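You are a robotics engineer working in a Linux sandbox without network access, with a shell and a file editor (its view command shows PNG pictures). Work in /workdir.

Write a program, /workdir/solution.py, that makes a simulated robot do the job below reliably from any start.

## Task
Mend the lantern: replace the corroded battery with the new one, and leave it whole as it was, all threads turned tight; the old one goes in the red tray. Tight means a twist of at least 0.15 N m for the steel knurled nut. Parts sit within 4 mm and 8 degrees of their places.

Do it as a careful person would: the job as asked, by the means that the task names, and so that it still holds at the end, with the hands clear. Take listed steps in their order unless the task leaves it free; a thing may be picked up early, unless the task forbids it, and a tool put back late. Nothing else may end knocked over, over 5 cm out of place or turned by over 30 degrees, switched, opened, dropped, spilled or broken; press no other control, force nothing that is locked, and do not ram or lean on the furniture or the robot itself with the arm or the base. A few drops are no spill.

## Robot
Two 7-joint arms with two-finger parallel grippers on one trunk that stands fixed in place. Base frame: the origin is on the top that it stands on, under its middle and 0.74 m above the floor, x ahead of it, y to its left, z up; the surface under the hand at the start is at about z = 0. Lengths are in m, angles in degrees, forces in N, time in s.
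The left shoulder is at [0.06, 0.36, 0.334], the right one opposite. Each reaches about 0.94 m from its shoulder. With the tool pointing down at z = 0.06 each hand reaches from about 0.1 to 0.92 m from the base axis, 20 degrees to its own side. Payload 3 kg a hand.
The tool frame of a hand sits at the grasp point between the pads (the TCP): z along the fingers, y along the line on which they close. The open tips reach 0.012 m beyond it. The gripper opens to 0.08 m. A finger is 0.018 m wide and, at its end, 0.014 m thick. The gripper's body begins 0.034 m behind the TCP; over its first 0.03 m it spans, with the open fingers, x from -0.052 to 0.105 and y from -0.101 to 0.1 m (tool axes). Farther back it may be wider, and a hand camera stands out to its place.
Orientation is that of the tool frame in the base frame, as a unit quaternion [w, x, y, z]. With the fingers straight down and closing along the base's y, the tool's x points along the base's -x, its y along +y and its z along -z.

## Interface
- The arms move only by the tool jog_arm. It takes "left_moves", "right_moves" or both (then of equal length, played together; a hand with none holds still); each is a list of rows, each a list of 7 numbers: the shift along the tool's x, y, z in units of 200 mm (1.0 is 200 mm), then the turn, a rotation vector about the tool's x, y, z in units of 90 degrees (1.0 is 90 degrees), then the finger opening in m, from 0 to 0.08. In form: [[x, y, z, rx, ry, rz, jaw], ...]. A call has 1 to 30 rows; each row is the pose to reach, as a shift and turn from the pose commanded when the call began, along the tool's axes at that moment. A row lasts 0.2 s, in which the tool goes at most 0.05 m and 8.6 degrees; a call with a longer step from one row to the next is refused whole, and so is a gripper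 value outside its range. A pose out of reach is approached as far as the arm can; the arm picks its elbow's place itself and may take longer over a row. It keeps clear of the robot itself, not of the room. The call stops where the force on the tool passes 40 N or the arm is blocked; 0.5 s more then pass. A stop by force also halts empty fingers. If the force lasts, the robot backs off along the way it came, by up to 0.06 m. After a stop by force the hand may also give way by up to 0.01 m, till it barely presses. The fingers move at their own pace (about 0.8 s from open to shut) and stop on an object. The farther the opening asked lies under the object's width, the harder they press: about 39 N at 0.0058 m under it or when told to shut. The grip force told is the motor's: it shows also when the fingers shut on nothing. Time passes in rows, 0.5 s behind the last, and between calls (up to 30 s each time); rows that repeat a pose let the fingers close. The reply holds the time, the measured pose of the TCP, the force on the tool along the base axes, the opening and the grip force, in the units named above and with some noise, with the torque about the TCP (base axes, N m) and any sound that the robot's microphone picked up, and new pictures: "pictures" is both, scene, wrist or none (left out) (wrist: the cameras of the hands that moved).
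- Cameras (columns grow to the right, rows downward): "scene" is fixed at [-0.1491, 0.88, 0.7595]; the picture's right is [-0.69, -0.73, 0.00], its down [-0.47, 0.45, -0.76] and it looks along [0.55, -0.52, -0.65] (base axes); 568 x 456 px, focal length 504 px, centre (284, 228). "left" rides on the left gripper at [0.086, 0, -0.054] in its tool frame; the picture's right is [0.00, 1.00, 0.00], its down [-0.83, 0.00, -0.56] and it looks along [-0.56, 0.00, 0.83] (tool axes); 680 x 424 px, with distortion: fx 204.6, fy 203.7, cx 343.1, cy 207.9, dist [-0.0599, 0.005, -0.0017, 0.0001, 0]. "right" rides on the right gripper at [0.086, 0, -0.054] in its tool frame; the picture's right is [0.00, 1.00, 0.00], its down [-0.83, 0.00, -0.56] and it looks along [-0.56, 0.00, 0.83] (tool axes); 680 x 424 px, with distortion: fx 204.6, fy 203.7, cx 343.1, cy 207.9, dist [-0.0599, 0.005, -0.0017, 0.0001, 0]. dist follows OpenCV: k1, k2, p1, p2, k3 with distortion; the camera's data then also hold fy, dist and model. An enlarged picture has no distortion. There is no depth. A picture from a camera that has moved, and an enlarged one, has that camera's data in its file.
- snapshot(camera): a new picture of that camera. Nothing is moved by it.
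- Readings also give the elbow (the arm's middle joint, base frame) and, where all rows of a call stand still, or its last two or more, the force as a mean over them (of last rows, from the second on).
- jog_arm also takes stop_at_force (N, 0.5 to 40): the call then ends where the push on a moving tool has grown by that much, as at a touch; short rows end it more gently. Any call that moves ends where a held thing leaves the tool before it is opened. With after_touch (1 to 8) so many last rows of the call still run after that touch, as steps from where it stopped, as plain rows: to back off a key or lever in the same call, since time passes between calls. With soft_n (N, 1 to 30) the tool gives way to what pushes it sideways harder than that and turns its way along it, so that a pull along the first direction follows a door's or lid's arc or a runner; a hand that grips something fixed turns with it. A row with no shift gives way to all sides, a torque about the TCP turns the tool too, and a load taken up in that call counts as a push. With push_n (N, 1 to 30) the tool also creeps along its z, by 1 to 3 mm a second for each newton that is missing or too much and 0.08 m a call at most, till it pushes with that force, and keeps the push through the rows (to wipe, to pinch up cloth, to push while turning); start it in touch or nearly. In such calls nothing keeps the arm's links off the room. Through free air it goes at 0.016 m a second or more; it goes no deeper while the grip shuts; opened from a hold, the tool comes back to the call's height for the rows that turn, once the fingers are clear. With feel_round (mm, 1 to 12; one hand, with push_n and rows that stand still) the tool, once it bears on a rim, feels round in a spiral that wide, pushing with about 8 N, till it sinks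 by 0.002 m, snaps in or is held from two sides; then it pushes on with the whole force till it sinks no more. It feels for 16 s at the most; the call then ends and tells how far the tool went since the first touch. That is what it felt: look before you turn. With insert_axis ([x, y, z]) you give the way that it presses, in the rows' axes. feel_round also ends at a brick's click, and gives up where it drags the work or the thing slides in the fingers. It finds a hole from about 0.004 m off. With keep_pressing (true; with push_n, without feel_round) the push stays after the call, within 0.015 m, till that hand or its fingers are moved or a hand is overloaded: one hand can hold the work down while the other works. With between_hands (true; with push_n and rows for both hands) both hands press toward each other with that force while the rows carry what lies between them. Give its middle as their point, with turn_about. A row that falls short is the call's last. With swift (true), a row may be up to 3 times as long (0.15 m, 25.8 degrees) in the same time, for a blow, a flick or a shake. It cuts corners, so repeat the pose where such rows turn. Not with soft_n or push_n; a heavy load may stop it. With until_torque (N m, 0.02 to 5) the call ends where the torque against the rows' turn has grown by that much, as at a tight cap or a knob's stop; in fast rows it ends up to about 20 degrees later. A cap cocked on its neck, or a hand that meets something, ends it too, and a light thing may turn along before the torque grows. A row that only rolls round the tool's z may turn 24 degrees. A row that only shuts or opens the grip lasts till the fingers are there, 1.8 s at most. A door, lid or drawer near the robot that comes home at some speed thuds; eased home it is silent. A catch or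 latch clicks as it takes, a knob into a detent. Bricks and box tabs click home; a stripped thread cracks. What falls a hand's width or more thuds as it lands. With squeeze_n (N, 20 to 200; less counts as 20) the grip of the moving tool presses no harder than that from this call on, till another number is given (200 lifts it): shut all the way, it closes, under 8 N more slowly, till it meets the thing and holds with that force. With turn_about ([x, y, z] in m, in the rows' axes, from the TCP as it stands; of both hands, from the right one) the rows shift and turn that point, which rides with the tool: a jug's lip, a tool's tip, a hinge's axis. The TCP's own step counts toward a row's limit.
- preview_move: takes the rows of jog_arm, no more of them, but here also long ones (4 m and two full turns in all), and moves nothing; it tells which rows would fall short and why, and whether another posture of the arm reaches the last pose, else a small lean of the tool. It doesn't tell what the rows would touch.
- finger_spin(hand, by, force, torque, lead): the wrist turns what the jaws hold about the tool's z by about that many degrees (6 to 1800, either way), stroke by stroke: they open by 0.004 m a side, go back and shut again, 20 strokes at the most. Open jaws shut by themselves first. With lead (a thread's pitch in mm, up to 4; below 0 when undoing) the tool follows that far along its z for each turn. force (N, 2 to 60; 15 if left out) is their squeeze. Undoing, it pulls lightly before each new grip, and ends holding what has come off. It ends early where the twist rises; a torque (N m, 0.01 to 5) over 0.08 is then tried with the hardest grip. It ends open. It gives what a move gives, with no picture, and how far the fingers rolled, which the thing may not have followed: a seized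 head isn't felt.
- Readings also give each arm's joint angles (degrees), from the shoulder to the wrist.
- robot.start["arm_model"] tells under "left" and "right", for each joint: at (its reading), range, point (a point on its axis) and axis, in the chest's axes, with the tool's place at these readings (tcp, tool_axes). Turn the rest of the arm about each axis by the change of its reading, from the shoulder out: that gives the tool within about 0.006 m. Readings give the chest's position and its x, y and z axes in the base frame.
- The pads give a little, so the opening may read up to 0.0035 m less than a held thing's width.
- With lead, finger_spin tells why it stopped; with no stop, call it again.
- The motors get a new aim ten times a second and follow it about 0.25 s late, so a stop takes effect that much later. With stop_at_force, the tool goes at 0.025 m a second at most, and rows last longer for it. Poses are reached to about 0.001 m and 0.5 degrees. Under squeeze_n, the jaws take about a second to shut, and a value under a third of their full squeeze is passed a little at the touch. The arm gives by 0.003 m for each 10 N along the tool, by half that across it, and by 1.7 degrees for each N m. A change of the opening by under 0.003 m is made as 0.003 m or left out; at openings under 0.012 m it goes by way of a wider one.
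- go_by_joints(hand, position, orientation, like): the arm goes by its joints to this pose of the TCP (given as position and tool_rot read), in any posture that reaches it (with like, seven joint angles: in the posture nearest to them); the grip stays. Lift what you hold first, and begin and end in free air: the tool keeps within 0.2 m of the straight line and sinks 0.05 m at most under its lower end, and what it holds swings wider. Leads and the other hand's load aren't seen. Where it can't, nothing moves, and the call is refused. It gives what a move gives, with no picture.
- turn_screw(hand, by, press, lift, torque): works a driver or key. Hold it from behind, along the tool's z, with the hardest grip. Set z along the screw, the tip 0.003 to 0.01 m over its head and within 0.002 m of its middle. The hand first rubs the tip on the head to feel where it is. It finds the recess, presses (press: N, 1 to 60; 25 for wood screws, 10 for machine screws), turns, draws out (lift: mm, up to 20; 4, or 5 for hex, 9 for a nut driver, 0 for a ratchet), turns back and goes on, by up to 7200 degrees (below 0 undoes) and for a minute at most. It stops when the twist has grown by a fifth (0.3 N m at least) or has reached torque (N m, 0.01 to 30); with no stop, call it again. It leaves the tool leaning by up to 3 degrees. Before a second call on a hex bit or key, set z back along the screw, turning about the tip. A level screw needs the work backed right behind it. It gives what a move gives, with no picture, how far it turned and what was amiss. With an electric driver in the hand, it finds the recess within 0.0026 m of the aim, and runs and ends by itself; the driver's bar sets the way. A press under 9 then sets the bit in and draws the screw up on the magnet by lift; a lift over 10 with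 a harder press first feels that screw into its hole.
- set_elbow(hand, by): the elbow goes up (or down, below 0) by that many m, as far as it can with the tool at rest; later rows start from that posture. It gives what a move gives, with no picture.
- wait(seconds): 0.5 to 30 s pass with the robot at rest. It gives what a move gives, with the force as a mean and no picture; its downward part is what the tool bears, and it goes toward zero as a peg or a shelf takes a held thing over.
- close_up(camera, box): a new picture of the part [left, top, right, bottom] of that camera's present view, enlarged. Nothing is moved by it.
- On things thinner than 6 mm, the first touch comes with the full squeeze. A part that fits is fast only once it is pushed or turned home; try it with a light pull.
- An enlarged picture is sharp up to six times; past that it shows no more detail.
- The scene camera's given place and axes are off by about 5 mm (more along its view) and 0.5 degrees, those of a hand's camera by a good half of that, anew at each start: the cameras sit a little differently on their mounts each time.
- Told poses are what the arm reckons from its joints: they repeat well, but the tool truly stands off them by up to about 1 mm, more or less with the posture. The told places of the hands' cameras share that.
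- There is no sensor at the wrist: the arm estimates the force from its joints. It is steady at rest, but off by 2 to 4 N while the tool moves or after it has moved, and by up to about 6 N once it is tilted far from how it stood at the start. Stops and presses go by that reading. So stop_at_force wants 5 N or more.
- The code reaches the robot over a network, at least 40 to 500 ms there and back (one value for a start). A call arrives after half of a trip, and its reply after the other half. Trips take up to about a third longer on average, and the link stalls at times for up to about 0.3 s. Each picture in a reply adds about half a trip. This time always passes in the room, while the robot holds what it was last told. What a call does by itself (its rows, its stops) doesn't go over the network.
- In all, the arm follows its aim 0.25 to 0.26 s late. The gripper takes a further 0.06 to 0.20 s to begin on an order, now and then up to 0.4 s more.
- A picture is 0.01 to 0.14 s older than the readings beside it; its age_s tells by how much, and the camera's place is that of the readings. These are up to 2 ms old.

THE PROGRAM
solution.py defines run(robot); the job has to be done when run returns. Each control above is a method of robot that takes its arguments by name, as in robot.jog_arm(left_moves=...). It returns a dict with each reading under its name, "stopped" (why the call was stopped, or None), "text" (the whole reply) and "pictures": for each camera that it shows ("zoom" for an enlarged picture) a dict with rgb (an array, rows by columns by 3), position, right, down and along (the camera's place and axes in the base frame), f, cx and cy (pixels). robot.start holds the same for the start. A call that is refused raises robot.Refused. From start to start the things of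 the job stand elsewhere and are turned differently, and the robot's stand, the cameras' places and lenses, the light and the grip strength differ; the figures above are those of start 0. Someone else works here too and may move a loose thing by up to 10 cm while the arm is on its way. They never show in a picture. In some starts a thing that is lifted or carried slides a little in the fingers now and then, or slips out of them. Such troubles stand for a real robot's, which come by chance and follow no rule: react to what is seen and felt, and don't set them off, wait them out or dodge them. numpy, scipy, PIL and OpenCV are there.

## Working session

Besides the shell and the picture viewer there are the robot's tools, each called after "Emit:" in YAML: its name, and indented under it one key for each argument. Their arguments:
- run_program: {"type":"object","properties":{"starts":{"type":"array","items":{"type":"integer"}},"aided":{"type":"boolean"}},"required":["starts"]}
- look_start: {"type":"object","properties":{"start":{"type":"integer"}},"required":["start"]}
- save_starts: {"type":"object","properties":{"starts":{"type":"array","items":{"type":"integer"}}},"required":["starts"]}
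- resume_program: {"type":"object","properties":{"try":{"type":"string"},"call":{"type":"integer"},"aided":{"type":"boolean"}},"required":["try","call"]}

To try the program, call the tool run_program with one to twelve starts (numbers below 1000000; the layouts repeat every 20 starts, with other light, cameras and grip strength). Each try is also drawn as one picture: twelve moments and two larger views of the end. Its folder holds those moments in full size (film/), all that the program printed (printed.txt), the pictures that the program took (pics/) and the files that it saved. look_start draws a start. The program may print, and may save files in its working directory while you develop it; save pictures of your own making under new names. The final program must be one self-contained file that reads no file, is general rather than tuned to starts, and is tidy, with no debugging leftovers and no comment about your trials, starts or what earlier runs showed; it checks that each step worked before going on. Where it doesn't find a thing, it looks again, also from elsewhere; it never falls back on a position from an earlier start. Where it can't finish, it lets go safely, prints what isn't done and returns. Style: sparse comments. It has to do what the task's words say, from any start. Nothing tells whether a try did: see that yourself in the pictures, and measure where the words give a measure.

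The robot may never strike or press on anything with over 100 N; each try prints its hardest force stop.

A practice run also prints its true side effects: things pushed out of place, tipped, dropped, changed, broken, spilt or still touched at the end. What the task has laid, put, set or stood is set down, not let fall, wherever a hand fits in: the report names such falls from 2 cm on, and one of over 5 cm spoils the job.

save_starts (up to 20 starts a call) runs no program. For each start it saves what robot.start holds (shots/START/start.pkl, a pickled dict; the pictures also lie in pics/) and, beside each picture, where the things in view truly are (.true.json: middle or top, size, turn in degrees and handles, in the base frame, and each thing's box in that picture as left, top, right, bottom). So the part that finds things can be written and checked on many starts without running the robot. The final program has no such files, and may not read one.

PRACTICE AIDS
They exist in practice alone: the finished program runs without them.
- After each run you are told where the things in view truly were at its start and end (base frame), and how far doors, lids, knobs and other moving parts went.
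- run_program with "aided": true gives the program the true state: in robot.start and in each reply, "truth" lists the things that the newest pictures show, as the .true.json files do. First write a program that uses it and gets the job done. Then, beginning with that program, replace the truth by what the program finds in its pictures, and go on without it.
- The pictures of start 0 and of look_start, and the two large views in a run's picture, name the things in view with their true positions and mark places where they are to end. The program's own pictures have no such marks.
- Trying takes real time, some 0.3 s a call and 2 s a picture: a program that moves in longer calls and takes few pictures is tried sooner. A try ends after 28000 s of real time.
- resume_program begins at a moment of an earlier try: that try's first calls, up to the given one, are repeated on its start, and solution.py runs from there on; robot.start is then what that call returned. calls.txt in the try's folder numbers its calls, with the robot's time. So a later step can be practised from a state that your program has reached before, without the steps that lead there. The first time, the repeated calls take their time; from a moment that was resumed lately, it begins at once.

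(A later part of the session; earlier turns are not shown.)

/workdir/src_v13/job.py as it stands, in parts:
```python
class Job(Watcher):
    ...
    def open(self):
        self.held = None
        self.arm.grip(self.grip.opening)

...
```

Emit:
run_program:
  starts: [324,325,326,327,328,329,330,331,332,333]

```text
start 324: the program ran to its end; ended at 1177 s after 529 calls; force stops 0; side effects: none; picture: runs/059_start324/film.png
truly, at the start (base frame, m): orange lantern middle [0.289, 0.418, 0.074], turned -99.0 degrees; new battery middle [0.325, 0.298, 0.053], turned -60.0 degrees; lantern hood middle [0.311, 0.415, 0.101], turned -99.0 degrees; lantern handle middle [0.311, 0.415, 0.147], turned -99.0 degrees; steel knurled nut middle [0.318, 0.457, 0.138], turned -99.0 degrees; steel knurled nut middle [0.305, 0.372, 0.138], turned -99.0 degrees; scrap tray top [0.338, 0.589, 0.004], turned -122.0 degrees; leaflet middle [0.613, 0.321, 0.133], turned -89.0 degrees; leaflet middle [0.582, -0.12, 0.133], turned -90.0 degrees; long valve cover middle [0.398, 0.03, 0.007], turned -90.0 degrees; red bolt carton middle [0.408, 0.284, 0.01], turned -98.0 degrees; rubber valve cap middle [0.283, 0.094, 0.006], turned -90.0 degrees; red tray middle [0.338, 0.589, 0.015], turned -122.0 degrees; rubber valve cap middle [0.283, 0.048, 0.006], turned -90.0 degrees; rubber valve cap middle [0.283, 0.002, 0.006], turned -90.0 degrees; refilled battery middle [0.298, -0.12, 0.058], turned -90.0 degrees
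truly, at the end (base frame, m): orange lantern middle [0.288, 0.419, 0.074], turned -99.0 degrees; new battery middle [0.311, 0.415, 0.058], turned -99.0 degrees; lantern hood middle [0.311, 0.416, 0.101], turned -100.0 degrees; lantern handle middle [0.311, 0.415, 0.147], turned -99.0 degrees; steel knurled nut middle [0.318, 0.457, 0.138], turned 71.0 degrees; steel knurled nut middle [0.304, 0.372, 0.138], turned -140.0 degrees; corroded battery middle [0.339, 0.588, 0.057], turned -90.0 degrees; scrap tray top [0.338, 0.589, 0.004], turned -122.0 degrees; red bolt carton middle [0.408, 0.284, 0.01], turned -98.0 degrees; red tray middle [0.338, 0.589, 0.015], turned -122.0 degrees; plate pack middle [0.371, -0.416, 0.06], turned -90.0 degrees; plate pack middle [0.371, -0.478, 0.06], turned -90.0 degrees; leaflet middle [0.613, 0.321, 0.133], turned -89.0 degrees; plate pack middle [0.265, -0.416, 0.06], turned -90.0 degrees; plate pack middle [0.265, -0.478, 0.06], turned -90.0 degrees; drying board middle [0.318, -0.478, 0.01], turned -90.0 degrees
truly, parts that move: flat brown box right front ear turns from 90 (shut) to 0 (open) degrees: -0 at the start, -0 to -0 on the way, -0 at the end; flat brown box inner wall turns from 90 (shut) to 0 (open) degrees: 0 at the start, 0 to 0 on the way, 0 at the end; flat brown box wall top turns from 90 (shut) to 0 (open) degrees: -0 at the start, -0 to -0 on the way, -0 at the end

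start 325: the program ran to its end; ended at 1234 s after 534 calls; force stops 0; side effects: none; picture: runs/059_start325/film.png
truly, at the start (base frame, m): orange lantern middle [0.239, 0.361, 0.074], turned -105.0 degrees; new battery middle [0.211, 0.244, 0.053], turned -85.0 degrees; lantern hood middle [0.261, 0.354, 0.101], turned -105.0 degrees; lantern handle middle [0.261, 0.354, 0.147], turned -105.0 degrees; steel knurled nut middle [0.273, 0.396, 0.138], turned -105.0 degrees; steel knurled nut middle [0.25, 0.313, 0.138], turned -105.0 degrees; scrap tray top [0.202, 0.636, 0.004], turned -86.0 degrees; leaflet middle [0.582, -0.12, 0.133], turned -90.0 degrees; leaflet middle [0.576, 0.425, 0.133], turned -81.0 degrees; long valve cover middle [0.398, 0.03, 0.007], turned -90.0 degrees; refilled battery middle [0.298, -0.12, 0.058], turned -90.0 degrees; rubber valve cap middle [0.283, 0.048, 0.006], turned -90.0 degrees; rubber valve cap middle [0.283, 0.002, 0.006], turned -90.0 degrees; rubber valve cap middle [0.283, 0.094, 0.006], turned -90.0 degrees
truly, at the end (base frame, m): orange lantern middle [0.242, 0.362, 0.074], turned -105.0 degrees; new battery middle [0.264, 0.356, 0.058], turned -105.0 degrees; lantern hood middle [0.264, 0.356, 0.101], turned -106.0 degrees; lantern handle middle [0.263, 0.356, 0.147], turned -105.0 degrees; steel knurled nut middle [0.275, 0.398, 0.138], turned 88.0 degrees; steel knurled nut middle [0.253, 0.315, 0.138], turned -175.0 degrees; corroded battery middle [0.214, 0.636, 0.057], turned -75.0 degrees; scrap tray top [0.202, 0.636, 0.004], turned -86.0 degrees; red bolt carton middle [0.408, 0.284, 0.01], turned -98.0 degrees; plate pack middle [0.371, -0.416, 0.06], turned -90.0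 degrees; plate pack middle [0.371, -0.478, 0.06], turned -90.0 degrees; leaflet middle [0.576, 0.425, 0.133], turned -81.0 degrees; plate pack middle [0.265, -0.416, 0.06], turned -90.0 degrees; plate pack middle [0.265, -0.478, 0.06], turned -90.0 degrees; rubber valve cap middle [0.283, 0.094, 0.006], turned -90.0 degrees; rubber valve cap middle [0.233, 0.094, 0.006], turned -90.0 degrees
truly, parts that move: flat brown box inner wall turns from 90 (shut) to 0 (open) degrees: 0 at the start, 0 to 0 on the way, 0 at the end; flat brown box right front ear turns from 90 (shut) to 0 (open) degrees: -0 at the start, -0 to -0 on the way, -0 at the end; flat brown box wall top turns from 90 (shut) to 0 (open) degrees: -0 at the start, -0 to -0 on the way, -0 at the end; flat brown box front wall turns from 90 (shut) to 0 (open) degrees: -0 at the start, -0 to -0 on the way, -0 at the end; flat brown box right side turns from 90 (shut) to 0 (open) degrees: -0 at the start, -0 to -0 on the way, -0 at the end

start 326: the program ran to its end; ended at 1110 s after 485 calls; force stops 0; side effects: none; picture: runs/059_start326/film.png
truly, at the start (base frame, m): orange lantern middle [0.271, 0.425, 0.074], turned -78.0 degrees; new battery middle [0.308, 0.284, 0.053], turned -105.0 degrees; lantern hood middle [0.294, 0.43, 0.101], turned -78.0 degrees; lantern handle middle [0.294, 0.43, 0.147], turned -78.0 degrees; steel knurled nut middle [0.284, 0.472, 0.138], turned -78.0 degrees; steel knurled nut middle [0.303, 0.388, 0.138], turned -78.0 degrees; scrap tray top [0.227, 0.601, 0.004], turned -122.0 degrees; leaflet middle [0.582, -0.12, 0.133], turned -90.0 degrees; long valve cover middle [0.398, 0.03, 0.007], turned -90.0 degrees; red tray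 middle [0.227, 0.601, 0.015], turned -122.0 degrees; leaflet middle [0.584, 0.364, 0.133], turned -80.0 degrees; refilled battery middle [0.298, -0.12, 0.058], turned -90.0 degrees; red bolt carton middle [0.408, 0.284, 0.01], turned -98.0 degrees; rubber valve cap middle [0.283, 0.002, 0.006], turned -90.0 degrees; rubber valve cap middle [0.283, 0.048, 0.006], turned -90.0 degrees; rubber valve cap middle [0.283, 0.094, 0.006], turned -90.0 degrees
truly, at the end (base frame, m): orange lantern middle [0.272, 0.427, 0.074], turned -77.0 degrees; new battery middle [0.295, 0.431, 0.058], turned -78.0 degrees; contact bridge middle [0.294, 0.432, 0.111], turned -78.0 degrees; lantern hood middle [0.295, 0.432, 0.101], turned -78.0 degrees; lantern handle middle [0.294, 0.431, 0.147], turned -77.0 degrees; steel knurled nut middle [0.285, 0.473, 0.138], turned 125.0 degrees; steel knurled nut middle [0.304, 0.39, 0.138], turned 110.0 degrees; corroded battery middle [0.241, 0.613, 0.057], turned -74.0 degrees; scrap tray top [0.227, 0.601, 0.004], turned -122.0 degrees; leaflet middle [0.584, 0.364, 0.133], turned -80.0 degrees; red bolt carton middle [0.408, 0.284, 0.01], turned -98.0 degrees; plate pack middle [0.371, -0.416, 0.06], turned -90.0 degrees; red tray middle [0.227, 0.601, 0.015], turned -122.0 degrees; plate pack middle [0.371, -0.478, 0.06], turned -90.0 degrees; plate pack middle [0.265, -0.416, 0.06], turned -90.0 degrees; plate pack middle [0.265, -0.478, 0.06], turned -90.0 degrees
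truly, parts that move: flat brown box inner wall turns from 90 (shut) to 0 (open) degrees: 0 at the start, 0 to 0 on the way, 0 at the end; flat brown box right front ear turns from 90 (shut) to 0 (open) degrees: -0 at the start, -0 to -0 on the way, -0 at the end; flat brown box wall top turns from 90 (shut) to 0 (open) degrees: -0 at the start, -0 to -0 on the way, -0 at the end; flat brown box front wall turns from 90 (shut) to 0 (open) degrees: -0 at the start, -0 to -0 on the way, -0 at the end; flat brown box right side turns from 90 (shut) to 0 (open) degrees: -0 at the start, -0 to -0 on the way, -0 at the end; flat brown box left front ear turns from 90 (shut) to 0 (open) degrees: -0 at the start, -0 to -0 on the way, -0 at the end

start 327: the program ran to its end; ended at 986 s after 494 calls; force stops 0; side effects: none; picture: runs/059_start327/film.png
truly, at the start (base frame, m): orange lantern middle [0.265, 0.409, 0.074], turned -105.0 degrees; new battery middle [0.215, 0.207, 0.053], turned -133.0 degrees; lantern hood middle [0.288, 0.403, 0.101], turned -105.0 degrees; lantern handle middle [0.288, 0.403, 0.147], turned -105.0 degrees; steel knurled nut middle [0.298, 0.445, 0.138], turned -105.0 degrees; steel knurled nut middle [0.277, 0.362, 0.138], turned -105.0 degrees; scrap tray top [0.333, 0.61, 0.004], turned -111.0 degrees; leaflet middle [0.582, -0.12, 0.133], turned -90.0 degrees; red tray middle [0.333, 0.61, 0.015], turned -111.0 degrees; leaflet middle [0.604, 0.443, 0.133], turned -83.0 degrees; long valve cover middle [0.398, 0.03, 0.007], turned -90.0 degrees; blue gauge carton middle [0.368, 0.82, 0.01], turned -86.0 degrees; flat brown box right front ear middle [0.288, 0.821, 0.002], turned to -0.0 degrees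 (shut 90.0, open 0.0); red bolt carton middle [0.408, 0.284, 0.01], turned -98.0 degrees; refilled battery middle [0.298, -0.12, 0.058], turned -90.0 degrees; flat brown box inner wall middle [0.183, 0.77, 0.002], turned to 0.0 degrees (shut 90.0, open 0.0)
truly, at the end (base frame, m): orange lantern middle [0.268, 0.41, 0.074], turned -104.0 degrees; new battery middle [0.29, 0.404, 0.058], turned -104.0 degrees; lantern hood middle [0.291, 0.403, 0.101], turned -104.0 degrees; lantern handle middle [0.289, 0.403, 0.147], turned -104.0 degrees; steel knurled nut middle [0.3, 0.446, 0.138], turned 114.0 degrees; steel knurled nut middle [0.28, 0.362, 0.138], turned 108.0 degrees; corroded battery middle [0.335, 0.607, 0.057], turned -74.0 degrees; scrap tray top [0.333, 0.61, 0.004], turned -111.0 degrees; red bolt carton middle [0.408, 0.284, 0.01], turned -98.0 degrees; plate pack middle [0.371, -0.416, 0.06], turned -90.0 degrees; plate pack middle [0.371, -0.478, 0.06], turned -90.0 degrees; leaflet middle [0.604, 0.443, 0.133], turned -83.0 degrees; plate pack middle [0.265, -0.416, 0.06], turned -90.0 degrees; red tray middle [0.333, 0.61, 0.015], turned -111.0 degrees; plate pack middle [0.265, -0.478, 0.06], turned -90.0 degrees; drying board middle [0.318, -0.478, 0.01], turned -90.0 degrees
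truly, parts that move: flat brown box right front ear turns from 90 (shut) to 0 (open) degrees: -0 at the start, -0 to -0 on the way, -0 at the end; flat brown box inner wall turns from 90 (shut) to 0 (open) degrees: 0 at the start, 0 to 0 on the way, 0 at the end; flat brown box wall top turns from 90 (shut) to 0 (open) degrees: -0 at the start, -0 to -0 on the way, -0 at the end; flat brown box front wall turns from 90 (shut) to 0 (open) degrees: -0 at the start, -0 to -0 on the way, -0 at the end; flat brown box left front ear turns from 90 (shut) to 0 (open) degrees: -0 at the start, -0 to -0 on the way, -0 at the end; flat brown box right side turns from 90 (shut) to 0 (open) degrees: -0 at the start, -0 to -0 on the way, -0 at the end

start 328: the program ran to its end; ended at 1077 s after 480 calls; force stops 0; side effects: none; picture: runs/059_start328/film.png
truly, at the start (base frame, m): orange lantern middle [0.296, 0.421, 0.074], turned -79.0 degrees; new battery middle [0.202, 0.277, 0.053], turned -124.0 degrees; lantern hood middle [0.319, 0.425, 0.101], turned -79.0 degrees; lantern handle middle [0.319, 0.425, 0.147], turned -79.0 degrees; steel knurled nut middle [0.311, 0.468, 0.138], turned -79.0 degrees; steel knurled nut middle [0.327, 0.383, 0.138], turned -79.0 degrees; scrap tray top [0.208, 0.607, 0.004], turned -90.0 degrees; leaflet middle [0.582, -0.12, 0.133], turned -90.0 degrees; long valve cover middle [0.398, 0.03, 0.007], turned -90.0 degrees; leaflet middle [0.608, 0.339, 0.133], turned -84.0 degrees; refilled battery middle [0.298, -0.12, 0.058], turned -90.0 degrees; red bolt carton middle [0.408, 0.284, 0.01], turned -98.0 degrees; rubber valve cap middle [0.283, 0.048, 0.006], turned -90.0 degrees; rubber valve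 cap middle [0.283, 0.002, 0.006], turned -90.0 degrees; rubber valve cap middle [0.283, 0.094, 0.006], turned -90.0 degrees
truly, at the end (base frame, m): orange lantern middle [0.296, 0.421, 0.074], turned -79.0 degrees; new battery middle [0.319, 0.425, 0.058], turned -79.0 degrees; contact bridge middle [0.318, 0.425, 0.111], turned -79.0 degrees; lantern hood middle [0.319, 0.425, 0.101], turned -79.0 degrees; lantern handle middle [0.319, 0.425, 0.147], turned -79.0 degrees; steel knurled nut middle [0.311, 0.467, 0.138], turned 152.0 degrees; steel knurled nut middle [0.327, 0.383, 0.138], turned 48.0 degrees; corroded battery middle [0.229, 0.626, 0.057], turned -75.0 degrees; red bolt carton middle [0.408, 0.284, 0.01], turned -98.0 degrees; leaflet middle [0.608, 0.339, 0.133], turned -84.0 degrees; plate pack middle [0.371, -0.416, 0.06], turned -90.0 degrees; plate pack middle [0.371, -0.478, 0.06], turned -90.0 degrees; plate pack middle [0.265, -0.416, 0.06], turned -90.0 degrees; plate pack middle [0.265, -0.478, 0.06], turned -90.0 degrees; red tray middle [0.208, 0.607, 0.015], turned -90.0 degrees; drying board middle [0.318, -0.478, 0.01], turned -90.0 degrees
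truly, parts that move: flat brown box inner wall turns from 90 (shut) to 0 (open) degrees: 0 at the start, 0 to 0 on the way, 0 at the end; flat brown box right front ear turns from 90 (shut) to 0 (open) degrees: -0 at the start, -0 to -0 on the way, -0 at the end; flat brown box wall top turns from 90 (shut) to 0 (open) degrees: -0 at the start, -0 to -0 on the way, -0 at the end; flat brown box front wall turns from 90 (shut) to 0 (open) degrees: -0 at the start, -0 to -0 on the way, -0 at the end; flat brown box right side turns from 90 (shut) to 0 (open) degrees: -0 at the start, -0 to -0 on the way, -0 at the end; flat brown box left front ear turns from 90 (shut) to 0 (open) degrees: -0 at the start, -0 to -0 on the way, -0 at the end

start 329: the program ran to its end; ended at 1003 s after 496 calls; force stops 0; side effects: none; picture: runs/059_start329/film.png
truly, at the start (base frame, m): orange lantern middle [0.265, 0.378, 0.074], turned -107.0 degrees; new battery middle [0.175, 0.246, 0.053], turned -67.0 degrees; lantern hood middle [0.287, 0.371, 0.101], turned -107.0 degrees; lantern handle middle [0.287, 0.371, 0.147], turned -107.0 degrees; steel knurled nut middle [0.3, 0.412, 0.138], turned -107.0 degrees; steel knurled nut middle [0.275, 0.33, 0.138], turned -107.0 degrees; scrap tray top [0.207, 0.583, 0.004], turned -84.0 degrees; leaflet middle [0.582, -0.12, 0.133], turned -90.0 degrees; leaflet middle [0.606, 0.428, 0.133], turned -93.0 degrees; long valve cover middle [0.398, 0.03, 0.007], turned -90.0 degrees; red bolt carton middle [0.408, 0.284, 0.01], turned -98.0 degrees; red tray middle [0.207, 0.583, 0.015], turned -84.0 degrees
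truly, at the end (base frame, m): orange lantern middle [0.266, 0.378, 0.074], turned -107.0 degrees; new battery middle [0.288, 0.371, 0.058], turned -107.0 degrees; contact bridge middle [0.288, 0.372, 0.111], turned -107.0 degrees; lantern hood middle [0.287, 0.372, 0.101], turned -107.0 degrees; lantern handle middle [0.287, 0.372, 0.147], turned -107.0 degrees; steel knurled nut middle [0.3, 0.413, 0.138], turned 90.0 degrees; steel knurled nut middle [0.276, 0.331, 0.138], turned 62.0 degrees; corroded battery middle [0.221, 0.605, 0.057], turned -104.0 degrees; scrap tray top [0.207, 0.583, 0.004], turned -84.0 degrees; red bolt carton middle [0.408, 0.284, 0.01], turned -98.0 degrees; plate pack middle [0.371, -0.416, 0.06], turned -90.0 degrees; plate pack middle [0.371, -0.478, 0.06], turned -90.0 degrees; leaflet middle [0.606, 0.428, 0.133], turned -93.0 degrees; plate pack middle [0.265, -0.416, 0.06], turned -90.0 degrees; plate pack middle [0.265, -0.478, 0.06], turned -90.0 degrees; red tray middle [0.207, 0.583, 0.015], turned -84.0 degrees
truly, parts that move: flat brown box inner wall turns from 90 (shut) to 0 (open) degrees: 0 at the start, 0 to 0 on the way, 0 at the end; flat brown box right front ear turns from 90 (shut) to 0 (open) degrees: -0 at the start, -0 to -0 on the way, -0 at the end; flat brown box wall top turns from 90 (shut) to 0 (open) degrees: -0 at the start, -0 to -0 on the way, -0 at the end; flat brown box front wall turns from 90 (shut) to 0 (open) degrees: -0 at the start, -0 to -0 on the way, -0 at the end; flat brown box right side turns from 90 (shut) to 0 (open) degrees: -0 at the start, -0 to -0 on the way, -0 at the end; flat brown box left front ear turns from 90 (shut) to 0 (open) degrees: -0 at the start, -0 to -0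 on the way, -0 at the end

start 330: the program ran to its end; ended at 1033 s after 539 calls; force stops 0; side effects: none; picture: runs/059_start330/film.png
truly, at the start (base frame, m): orange lantern middle [0.261, 0.389, 0.074], turned -69.0 degrees; new battery middle [0.297, 0.268, 0.053], turned -93.0 degrees; lantern hood middle [0.282, 0.397, 0.101], turned -69.0 degrees; lantern handle middle [0.282, 0.397, 0.147], turned -69.0 degrees; steel knurled nut middle [0.267, 0.438, 0.138], turned -69.0 degrees; steel knurled nut middle [0.297, 0.357, 0.138], turned -69.0 degrees; scrap tray top [0.275, 0.571, 0.004], turned -110.0 degrees; leaflet middle [0.59, 0.384, 0.133], turned -83.0 degrees; red tray middle [0.275, 0.571, 0.015], turned -110.0 degrees; leaflet middle [0.582, -0.12, 0.133], turned -90.0 degrees; red bolt carton middle [0.408, 0.284, 0.01], turned -98.0 degrees; long valve cover middle [0.398, 0.03, 0.007], turned -90.0 degrees; refilled battery middle [0.298, -0.12, 0.058], turned -90.0 degrees; rubber valve cap middle [0.283, 0.002, 0.006], turned -90.0 degrees; rubber valve cap middle [0.283, 0.048, 0.006], turned -90.0 degrees; rubber valve cap middle [0.283, 0.094, 0.006], turned -90.0 degrees
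truly, at the end (base frame, m): orange lantern middle [0.262, 0.391, 0.074], turned -69.0 degrees; new battery middle [0.284, 0.399, 0.058], turned -69.0 degrees; contact bridge middle [0.284, 0.399, 0.111], turned -69.0 degrees; lantern hood middle [0.283, 0.398, 0.101], turned -69.0 degrees; lantern handle middle [0.283, 0.399, 0.147], turned -69.0 degrees; steel knurled nut middle [0.268, 0.439, 0.138], turned 156.0 degrees; steel knurled nut middle [0.299, 0.359, 0.138], turned 157.0 degrees; corroded battery middle [0.283, 0.588, 0.057], turned -90.0 degrees; scrap tray top [0.275, 0.571, 0.004], turned -110.0 degrees; red bolt carton middle [0.408, 0.284, 0.01], turned -98.0 degrees; red tray middle [0.275, 0.571, 0.015], turned -110.0 degrees; leaflet middle [0.59, 0.384, 0.133], turned -83.0 degrees; plate pack middle [0.371, -0.416, 0.06], turned -90.0 degrees; plate pack middle [0.371, -0.478, 0.06], turned -90.0 degrees; plate pack middle [0.265, -0.416, 0.06], turned -90.0 degrees; plate pack middle [0.265, -0.478, 0.06], turned -90.0 degrees
truly, parts that move: flat brown box right front ear turns from 90 (shut) to 0 (open) degrees: -0 at the start, -0 to -0 on the way, -0 at the end; flat brown box inner wall turns from 90 (shut) to 0 (open) degrees: 0 at the start, 0 to 0 on the way, 0 at the end; flat brown box wall top turns from 90 (shut) to 0 (open) degrees: -0 at the start, -0 to -0 on the way, -0 at the end; flat brown box left side turns from 90 (shut) to 0 (open) degrees: -0 at the start, -0 to -0 on the way, -0 at the end; flat brown box front wall turns from 90 (shut) to 0 (open) degrees: -0 at the start, -0 to -0 on the way, -0 at the end

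start 331: the program ran to its end; ended at 1078 s after 531 calls; force stops 0; side effects: none; picture: runs/059_start331/film.png
truly, at the start (base frame, m): orange lantern middle [0.287, 0.368, 0.074], turned -81.0 degrees; new battery middle [0.252, 0.224, 0.053], turned -111.0 degrees; lantern hood middle [0.31, 0.372, 0.101], turned -81.0 degrees; lantern handle middle [0.31, 0.372, 0.147], turned -81.0 degrees; steel knurled nut middle [0.303, 0.414, 0.138], turned -81.0 degrees; steel knurled nut middle [0.316, 0.329, 0.138], turned -81.0 degrees; scrap tray top [0.324, 0.636, 0.004], turned -121.0 degrees; leaflet middle [0.587, 0.407, 0.133], turned -96.0 degrees; leaflet middle [0.582, -0.12, 0.133], turned -90.0 degrees; long valve cover middle [0.398, 0.03, 0.007], turned -90.0 degrees; red tray middle [0.324, 0.636, 0.015], turned -121.0 degrees; red bolt carton middle [0.408, 0.284, 0.01], turned -98.0 degrees; rubber valve cap middle [0.283, 0.094, 0.006], turned -90.0 degrees; rubber valve cap middle [0.283, 0.048, 0.006], turned -90.0 degrees; rubber valve cap middle [0.283, 0.002, 0.006], turned -90.0 degrees; refilled battery middle [0.298, -0.12, 0.058], turned -90.0 degrees
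truly, at the end (base frame, m): orange lantern middle [0.286, 0.368, 0.074], turned -81.0 degrees; new battery middle [0.309, 0.371, 0.058], turned -82.0 degrees; lantern hood middle [0.309, 0.372, 0.101], turned -81.0 degrees; lantern handle middle [0.309, 0.372, 0.147], turned -81.0 degrees; steel knurled nut middle [0.303, 0.414, 0.138], turned 88.0 degrees; steel knurled nut middle [0.316, 0.329, 0.138], turned 60.0 degrees; corroded battery middle [0.324, 0.633, 0.057], turned -75.0 degrees; scrap tray top [0.324, 0.636, 0.004], turned -121.0 degrees; red bolt carton middle [0.408, 0.284, 0.01], turned -98.0 degrees; leaflet middle [0.587, 0.407, 0.133], turned -96.0 degrees; plate pack middle [0.371, -0.416, 0.06], turned -90.0 degrees; plate pack middle [0.371, -0.478, 0.06], turned -90.0 degrees; plate pack middle [0.265, -0.416, 0.06], turned -90.0 degrees; plate pack middle [0.265, -0.478, 0.06], turned -90.0 degrees; red tray middle [0.324, 0.636, 0.015], turned -121.0 degrees; drying board middle [0.318, -0.478, 0.01], turned -90.0 degrees
truly, parts that move: flat brown box inner wall turns from 90 (shut) to 0 (open) degrees: 0 at the start, 0 to 0 on the way, 0 at the end; flat brown box right front ear turns from 90 (shut) to 0 (open) degrees: -0 at the start, -0 to -0 on the way, -0 at the end; flat brown box wall top turns from 90 (shut) to 0 (open) degrees: -0 at the start, -0 to -0 on the way, -0 at the end; flat brown box front wall turns from 90 (shut) to 0 (open) degrees: -0 at the start, -0 to -0 on the way, -0 at the end; flat brown box right side turns from 90 (shut) to 0 (open) degrees: -0 at the start, -0 to -0 on the way, -0 at the end

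start 332: the program ran to its end; ended at 1027 s after 480 calls; force stops 0; side effects: none; picture: runs/059_start332/film.png
truly, at the start (base frame, m): orange lantern middle [0.299, 0.413, 0.074], turned -79.0 degrees; new battery middle [0.331, 0.223, 0.053], turned -84.0 degrees; lantern hood middle [0.321, 0.417, 0.101], turned -79.0 degrees; lantern handle middle [0.321, 0.417, 0.147], turned -79.0 degrees; steel knurled nut middle [0.313, 0.459, 0.138], turned -79.0 degrees; steel knurled nut middle [0.329, 0.375, 0.138], turned -79.0 degrees; scrap tray top [0.295, 0.578, 0.004], turned -67.0 degrees; leaflet middle [0.549, 0.467, 0.133], turned -91.0 degrees; leaflet middle [0.582, -0.12, 0.133], turned -90.0 degrees; red tray middle [0.295, 0.578, 0.015], turned -67.0 degrees; long valve cover middle [0.398, 0.03, 0.007], turned -90.0 degrees; red bolt carton middle [0.408, 0.284, 0.01], turned -98.0 degrees; refilled battery middle [0.298, -0.12, 0.058], turned -90.0 degrees
truly, at the end (base frame, m): orange lantern middle [0.299, 0.415, 0.074], turned -79.0 degrees; new battery middle [0.321, 0.419, 0.058], turned -80.0 degrees; lantern hood middle [0.321, 0.419, 0.101], turned -80.0 degrees; lantern handle middle [0.321, 0.418, 0.147], turned -79.0 degrees; steel knurled nut middle [0.313, 0.462, 0.138], turned 93.0 degrees; steel knurled nut middle [0.329, 0.377, 0.138], turned -10.0 degrees; corroded battery middle [0.295, 0.577, 0.057], turned -75.0 degrees; scrap tray top [0.295, 0.578, 0.004], turned -67.0 degrees; leaflet middle [0.549, 0.467, 0.133], turned -91.0 degrees; red bolt carton middle [0.408, 0.284, 0.01], turned -98.0 degrees; red tray middle [0.295, 0.578, 0.015], turned -67.0 degrees; plate pack middle [0.371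, -0.416, 0.06], turned -90.0 degrees; plate pack middle [0.371, -0.478, 0.06], turned -90.0 degrees; plate pack middle [0.265, -0.416, 0.06], turned -90.0 degrees; plate pack middle [0.265, -0.478, 0.06], turned -90.0 degrees; drying board middle [0.318, -0.478, 0.01], turned -90.0 degrees
truly, parts that move: flat brown box inner wall turns from 90 (shut) to 0 (open) degrees: 0 at the start, 0 to 0 on the way, 0 at the end; flat brown box right front ear turns from 90 (shut) to 0 (open) degrees: -0 at the start, -0 to -0 on the way, -0 at the end; flat brown box wall top turns from 90 (shut) to 0 (open) degrees: -0 at the start, -0 to -0 on the way, -0 at the end; flat brown box front wall turns from 90 (shut) to 0 (open) degrees: -0 at the start, -0 to -0 on the way, -0 at the end; flat brown box right side turns from 90 (shut) to 0 (open) degrees: -0 at the start, -0 to -0 on the way, -0 at the end; flat brown box left front ear turns from 90 (shut) to 0 (open) degrees: -0 at the start, -0 to -0 on the way, -0 at the end

start 333: the program ran to its end; ended at 990 s after 480 calls; force stops 0; side effects: none; picture: runs/059_start333/film.png
truly, at the start (base frame, m): orange lantern middle [0.286, 0.422, 0.074], turned -92.0 degrees; new battery middle [0.234, 0.224, 0.053], turned -85.0 degrees; lantern hood middle [0.309, 0.422, 0.101], turned -92.0 degrees; lantern handle middle [0.309, 0.422, 0.147], turned -92.0 degrees; steel knurled nut middle [0.31, 0.465, 0.138], turned -92.0 degrees; steel knurled nut middle [0.307, 0.379, 0.138], turned -92.0 degrees; scrap tray top [0.151, 0.612, 0.004], turned -69.0 degrees; leaflet middle [0.582, -0.12, 0.133], turned -90.0 degrees; long valve cover middle [0.398, 0.03, 0.007], turned -90.0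 degrees; leaflet middle [0.583, 0.347, 0.133], turned -90.0 degrees; red bolt carton middle [0.408, 0.284, 0.01], turned -98.0 degrees; rubber valve cap middle [0.283, 0.048, 0.006], turned -90.0 degrees; refilled battery middle [0.298, -0.12, 0.058], turned -90.0 degrees; rubber valve cap middle [0.283, 0.094, 0.006], turned -90.0 degrees; rubber valve cap middle [0.283, 0.002, 0.006], turned -90.0 degrees
truly, at the end (base frame, m): orange lantern middle [0.287, 0.423, 0.074], turned -92.0 degrees; new battery middle [0.31, 0.422, 0.058], turned -93.0 degrees; contact bridge middle [0.31, 0.422, 0.111], turned -93.0 degrees; lantern hood middle [0.31, 0.422, 0.101], turned -92.0 degrees; lantern handle middle [0.309, 0.421, 0.147], turned -92.0 degrees; steel knurled nut middle [0.312, 0.465, 0.138], turned 123.0 degrees; steel knurled nut middle [0.308, 0.379, 0.138], turned 1.0 degrees; corroded battery middle [0.156, 0.63, 0.057], turned -75.0 degrees; leaflet middle [0.583, 0.347, 0.133], turned -90.0 degrees; red bolt carton middle [0.408, 0.284, 0.01], turned -98.0 degrees; plate pack middle [0.371, -0.416, 0.06], turned -90.0 degrees; plate pack middle [0.371, -0.478, 0.06], turned -90.0 degrees; plate pack middle [0.265, -0.416, 0.06], turned -90.0 degrees; plate pack middle [0.265, -0.478, 0.06], turned -90.0 degrees; red tray middle [0.151, 0.612, 0.015], turned -69.0 degrees; drying board middle [0.318, -0.478, 0.01], turned -90.0 degrees
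truly, parts that move: flat brown box inner wall turns from 90 (shut) to 0 (open) degrees: 0 at the start, 0 to 0 on the way, 0 at the end; flat brown box right front ear turns from 90 (shut) to 0 (open) degrees: -0 at the start, -0 to -0 on the way, -0 at the end; flat brown box wall top turns from 90 (shut) to 0 (open) degrees: -0 at the start, -0 to -0 on the way, -0 at the end; flat brown box front wall turns from 90 (shut) to 0 (open) degrees: -0 at the start, -0 to -0 on the way, -0 at the end; flat brown box right side turns from 90 (shut) to 0 (open) degrees: -0 at the start, -0 to -0 on the way, -0 at the end
```

```bash
cd /workdir && wc -c runs/059_start*/printed.txt | tail -1; ls runs/059_start324/pics | head -4; cat runs/059_start324/pics/$(ls runs/059_start324/pics | grep json | sed -n 9p) | cut -c1-400; python3 - <<'E'
import glob
from PIL import Image, ImageDraw
fs=sorted(glob.glob('runs/059_start*'))
M=Image.new('RGB',(5*380,2*305))
for k,d in enumerate(fs):
    im=Image.open(sorted(glob.glob(d+'/film/*.png'))[-1]).convert('RGB'); 
    if k==0: print(im.size)
    im=im.resize((380,305)); ImageDraw.Draw(im).text((4,4),d[-3:],fill='yellow'); M.paste(im,(k%5*380,k//5*305))
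M.save('v/ends059.png')
E
```

```text
0 total
000_left.json
000_left.png
000_right.json
000_right.png
{"position": [0.2813, 0.4198, 0.3016], "right": [0.1541, 0.9881, -0.0006], "down": [0.9753, -0.152, 0.1605], "along": [0.1584, -0.0254, -0.9871], "f": 625.3, "cx": 346.9, "cy": 306.4, "age_s": 0.026}
(640, 400)
```

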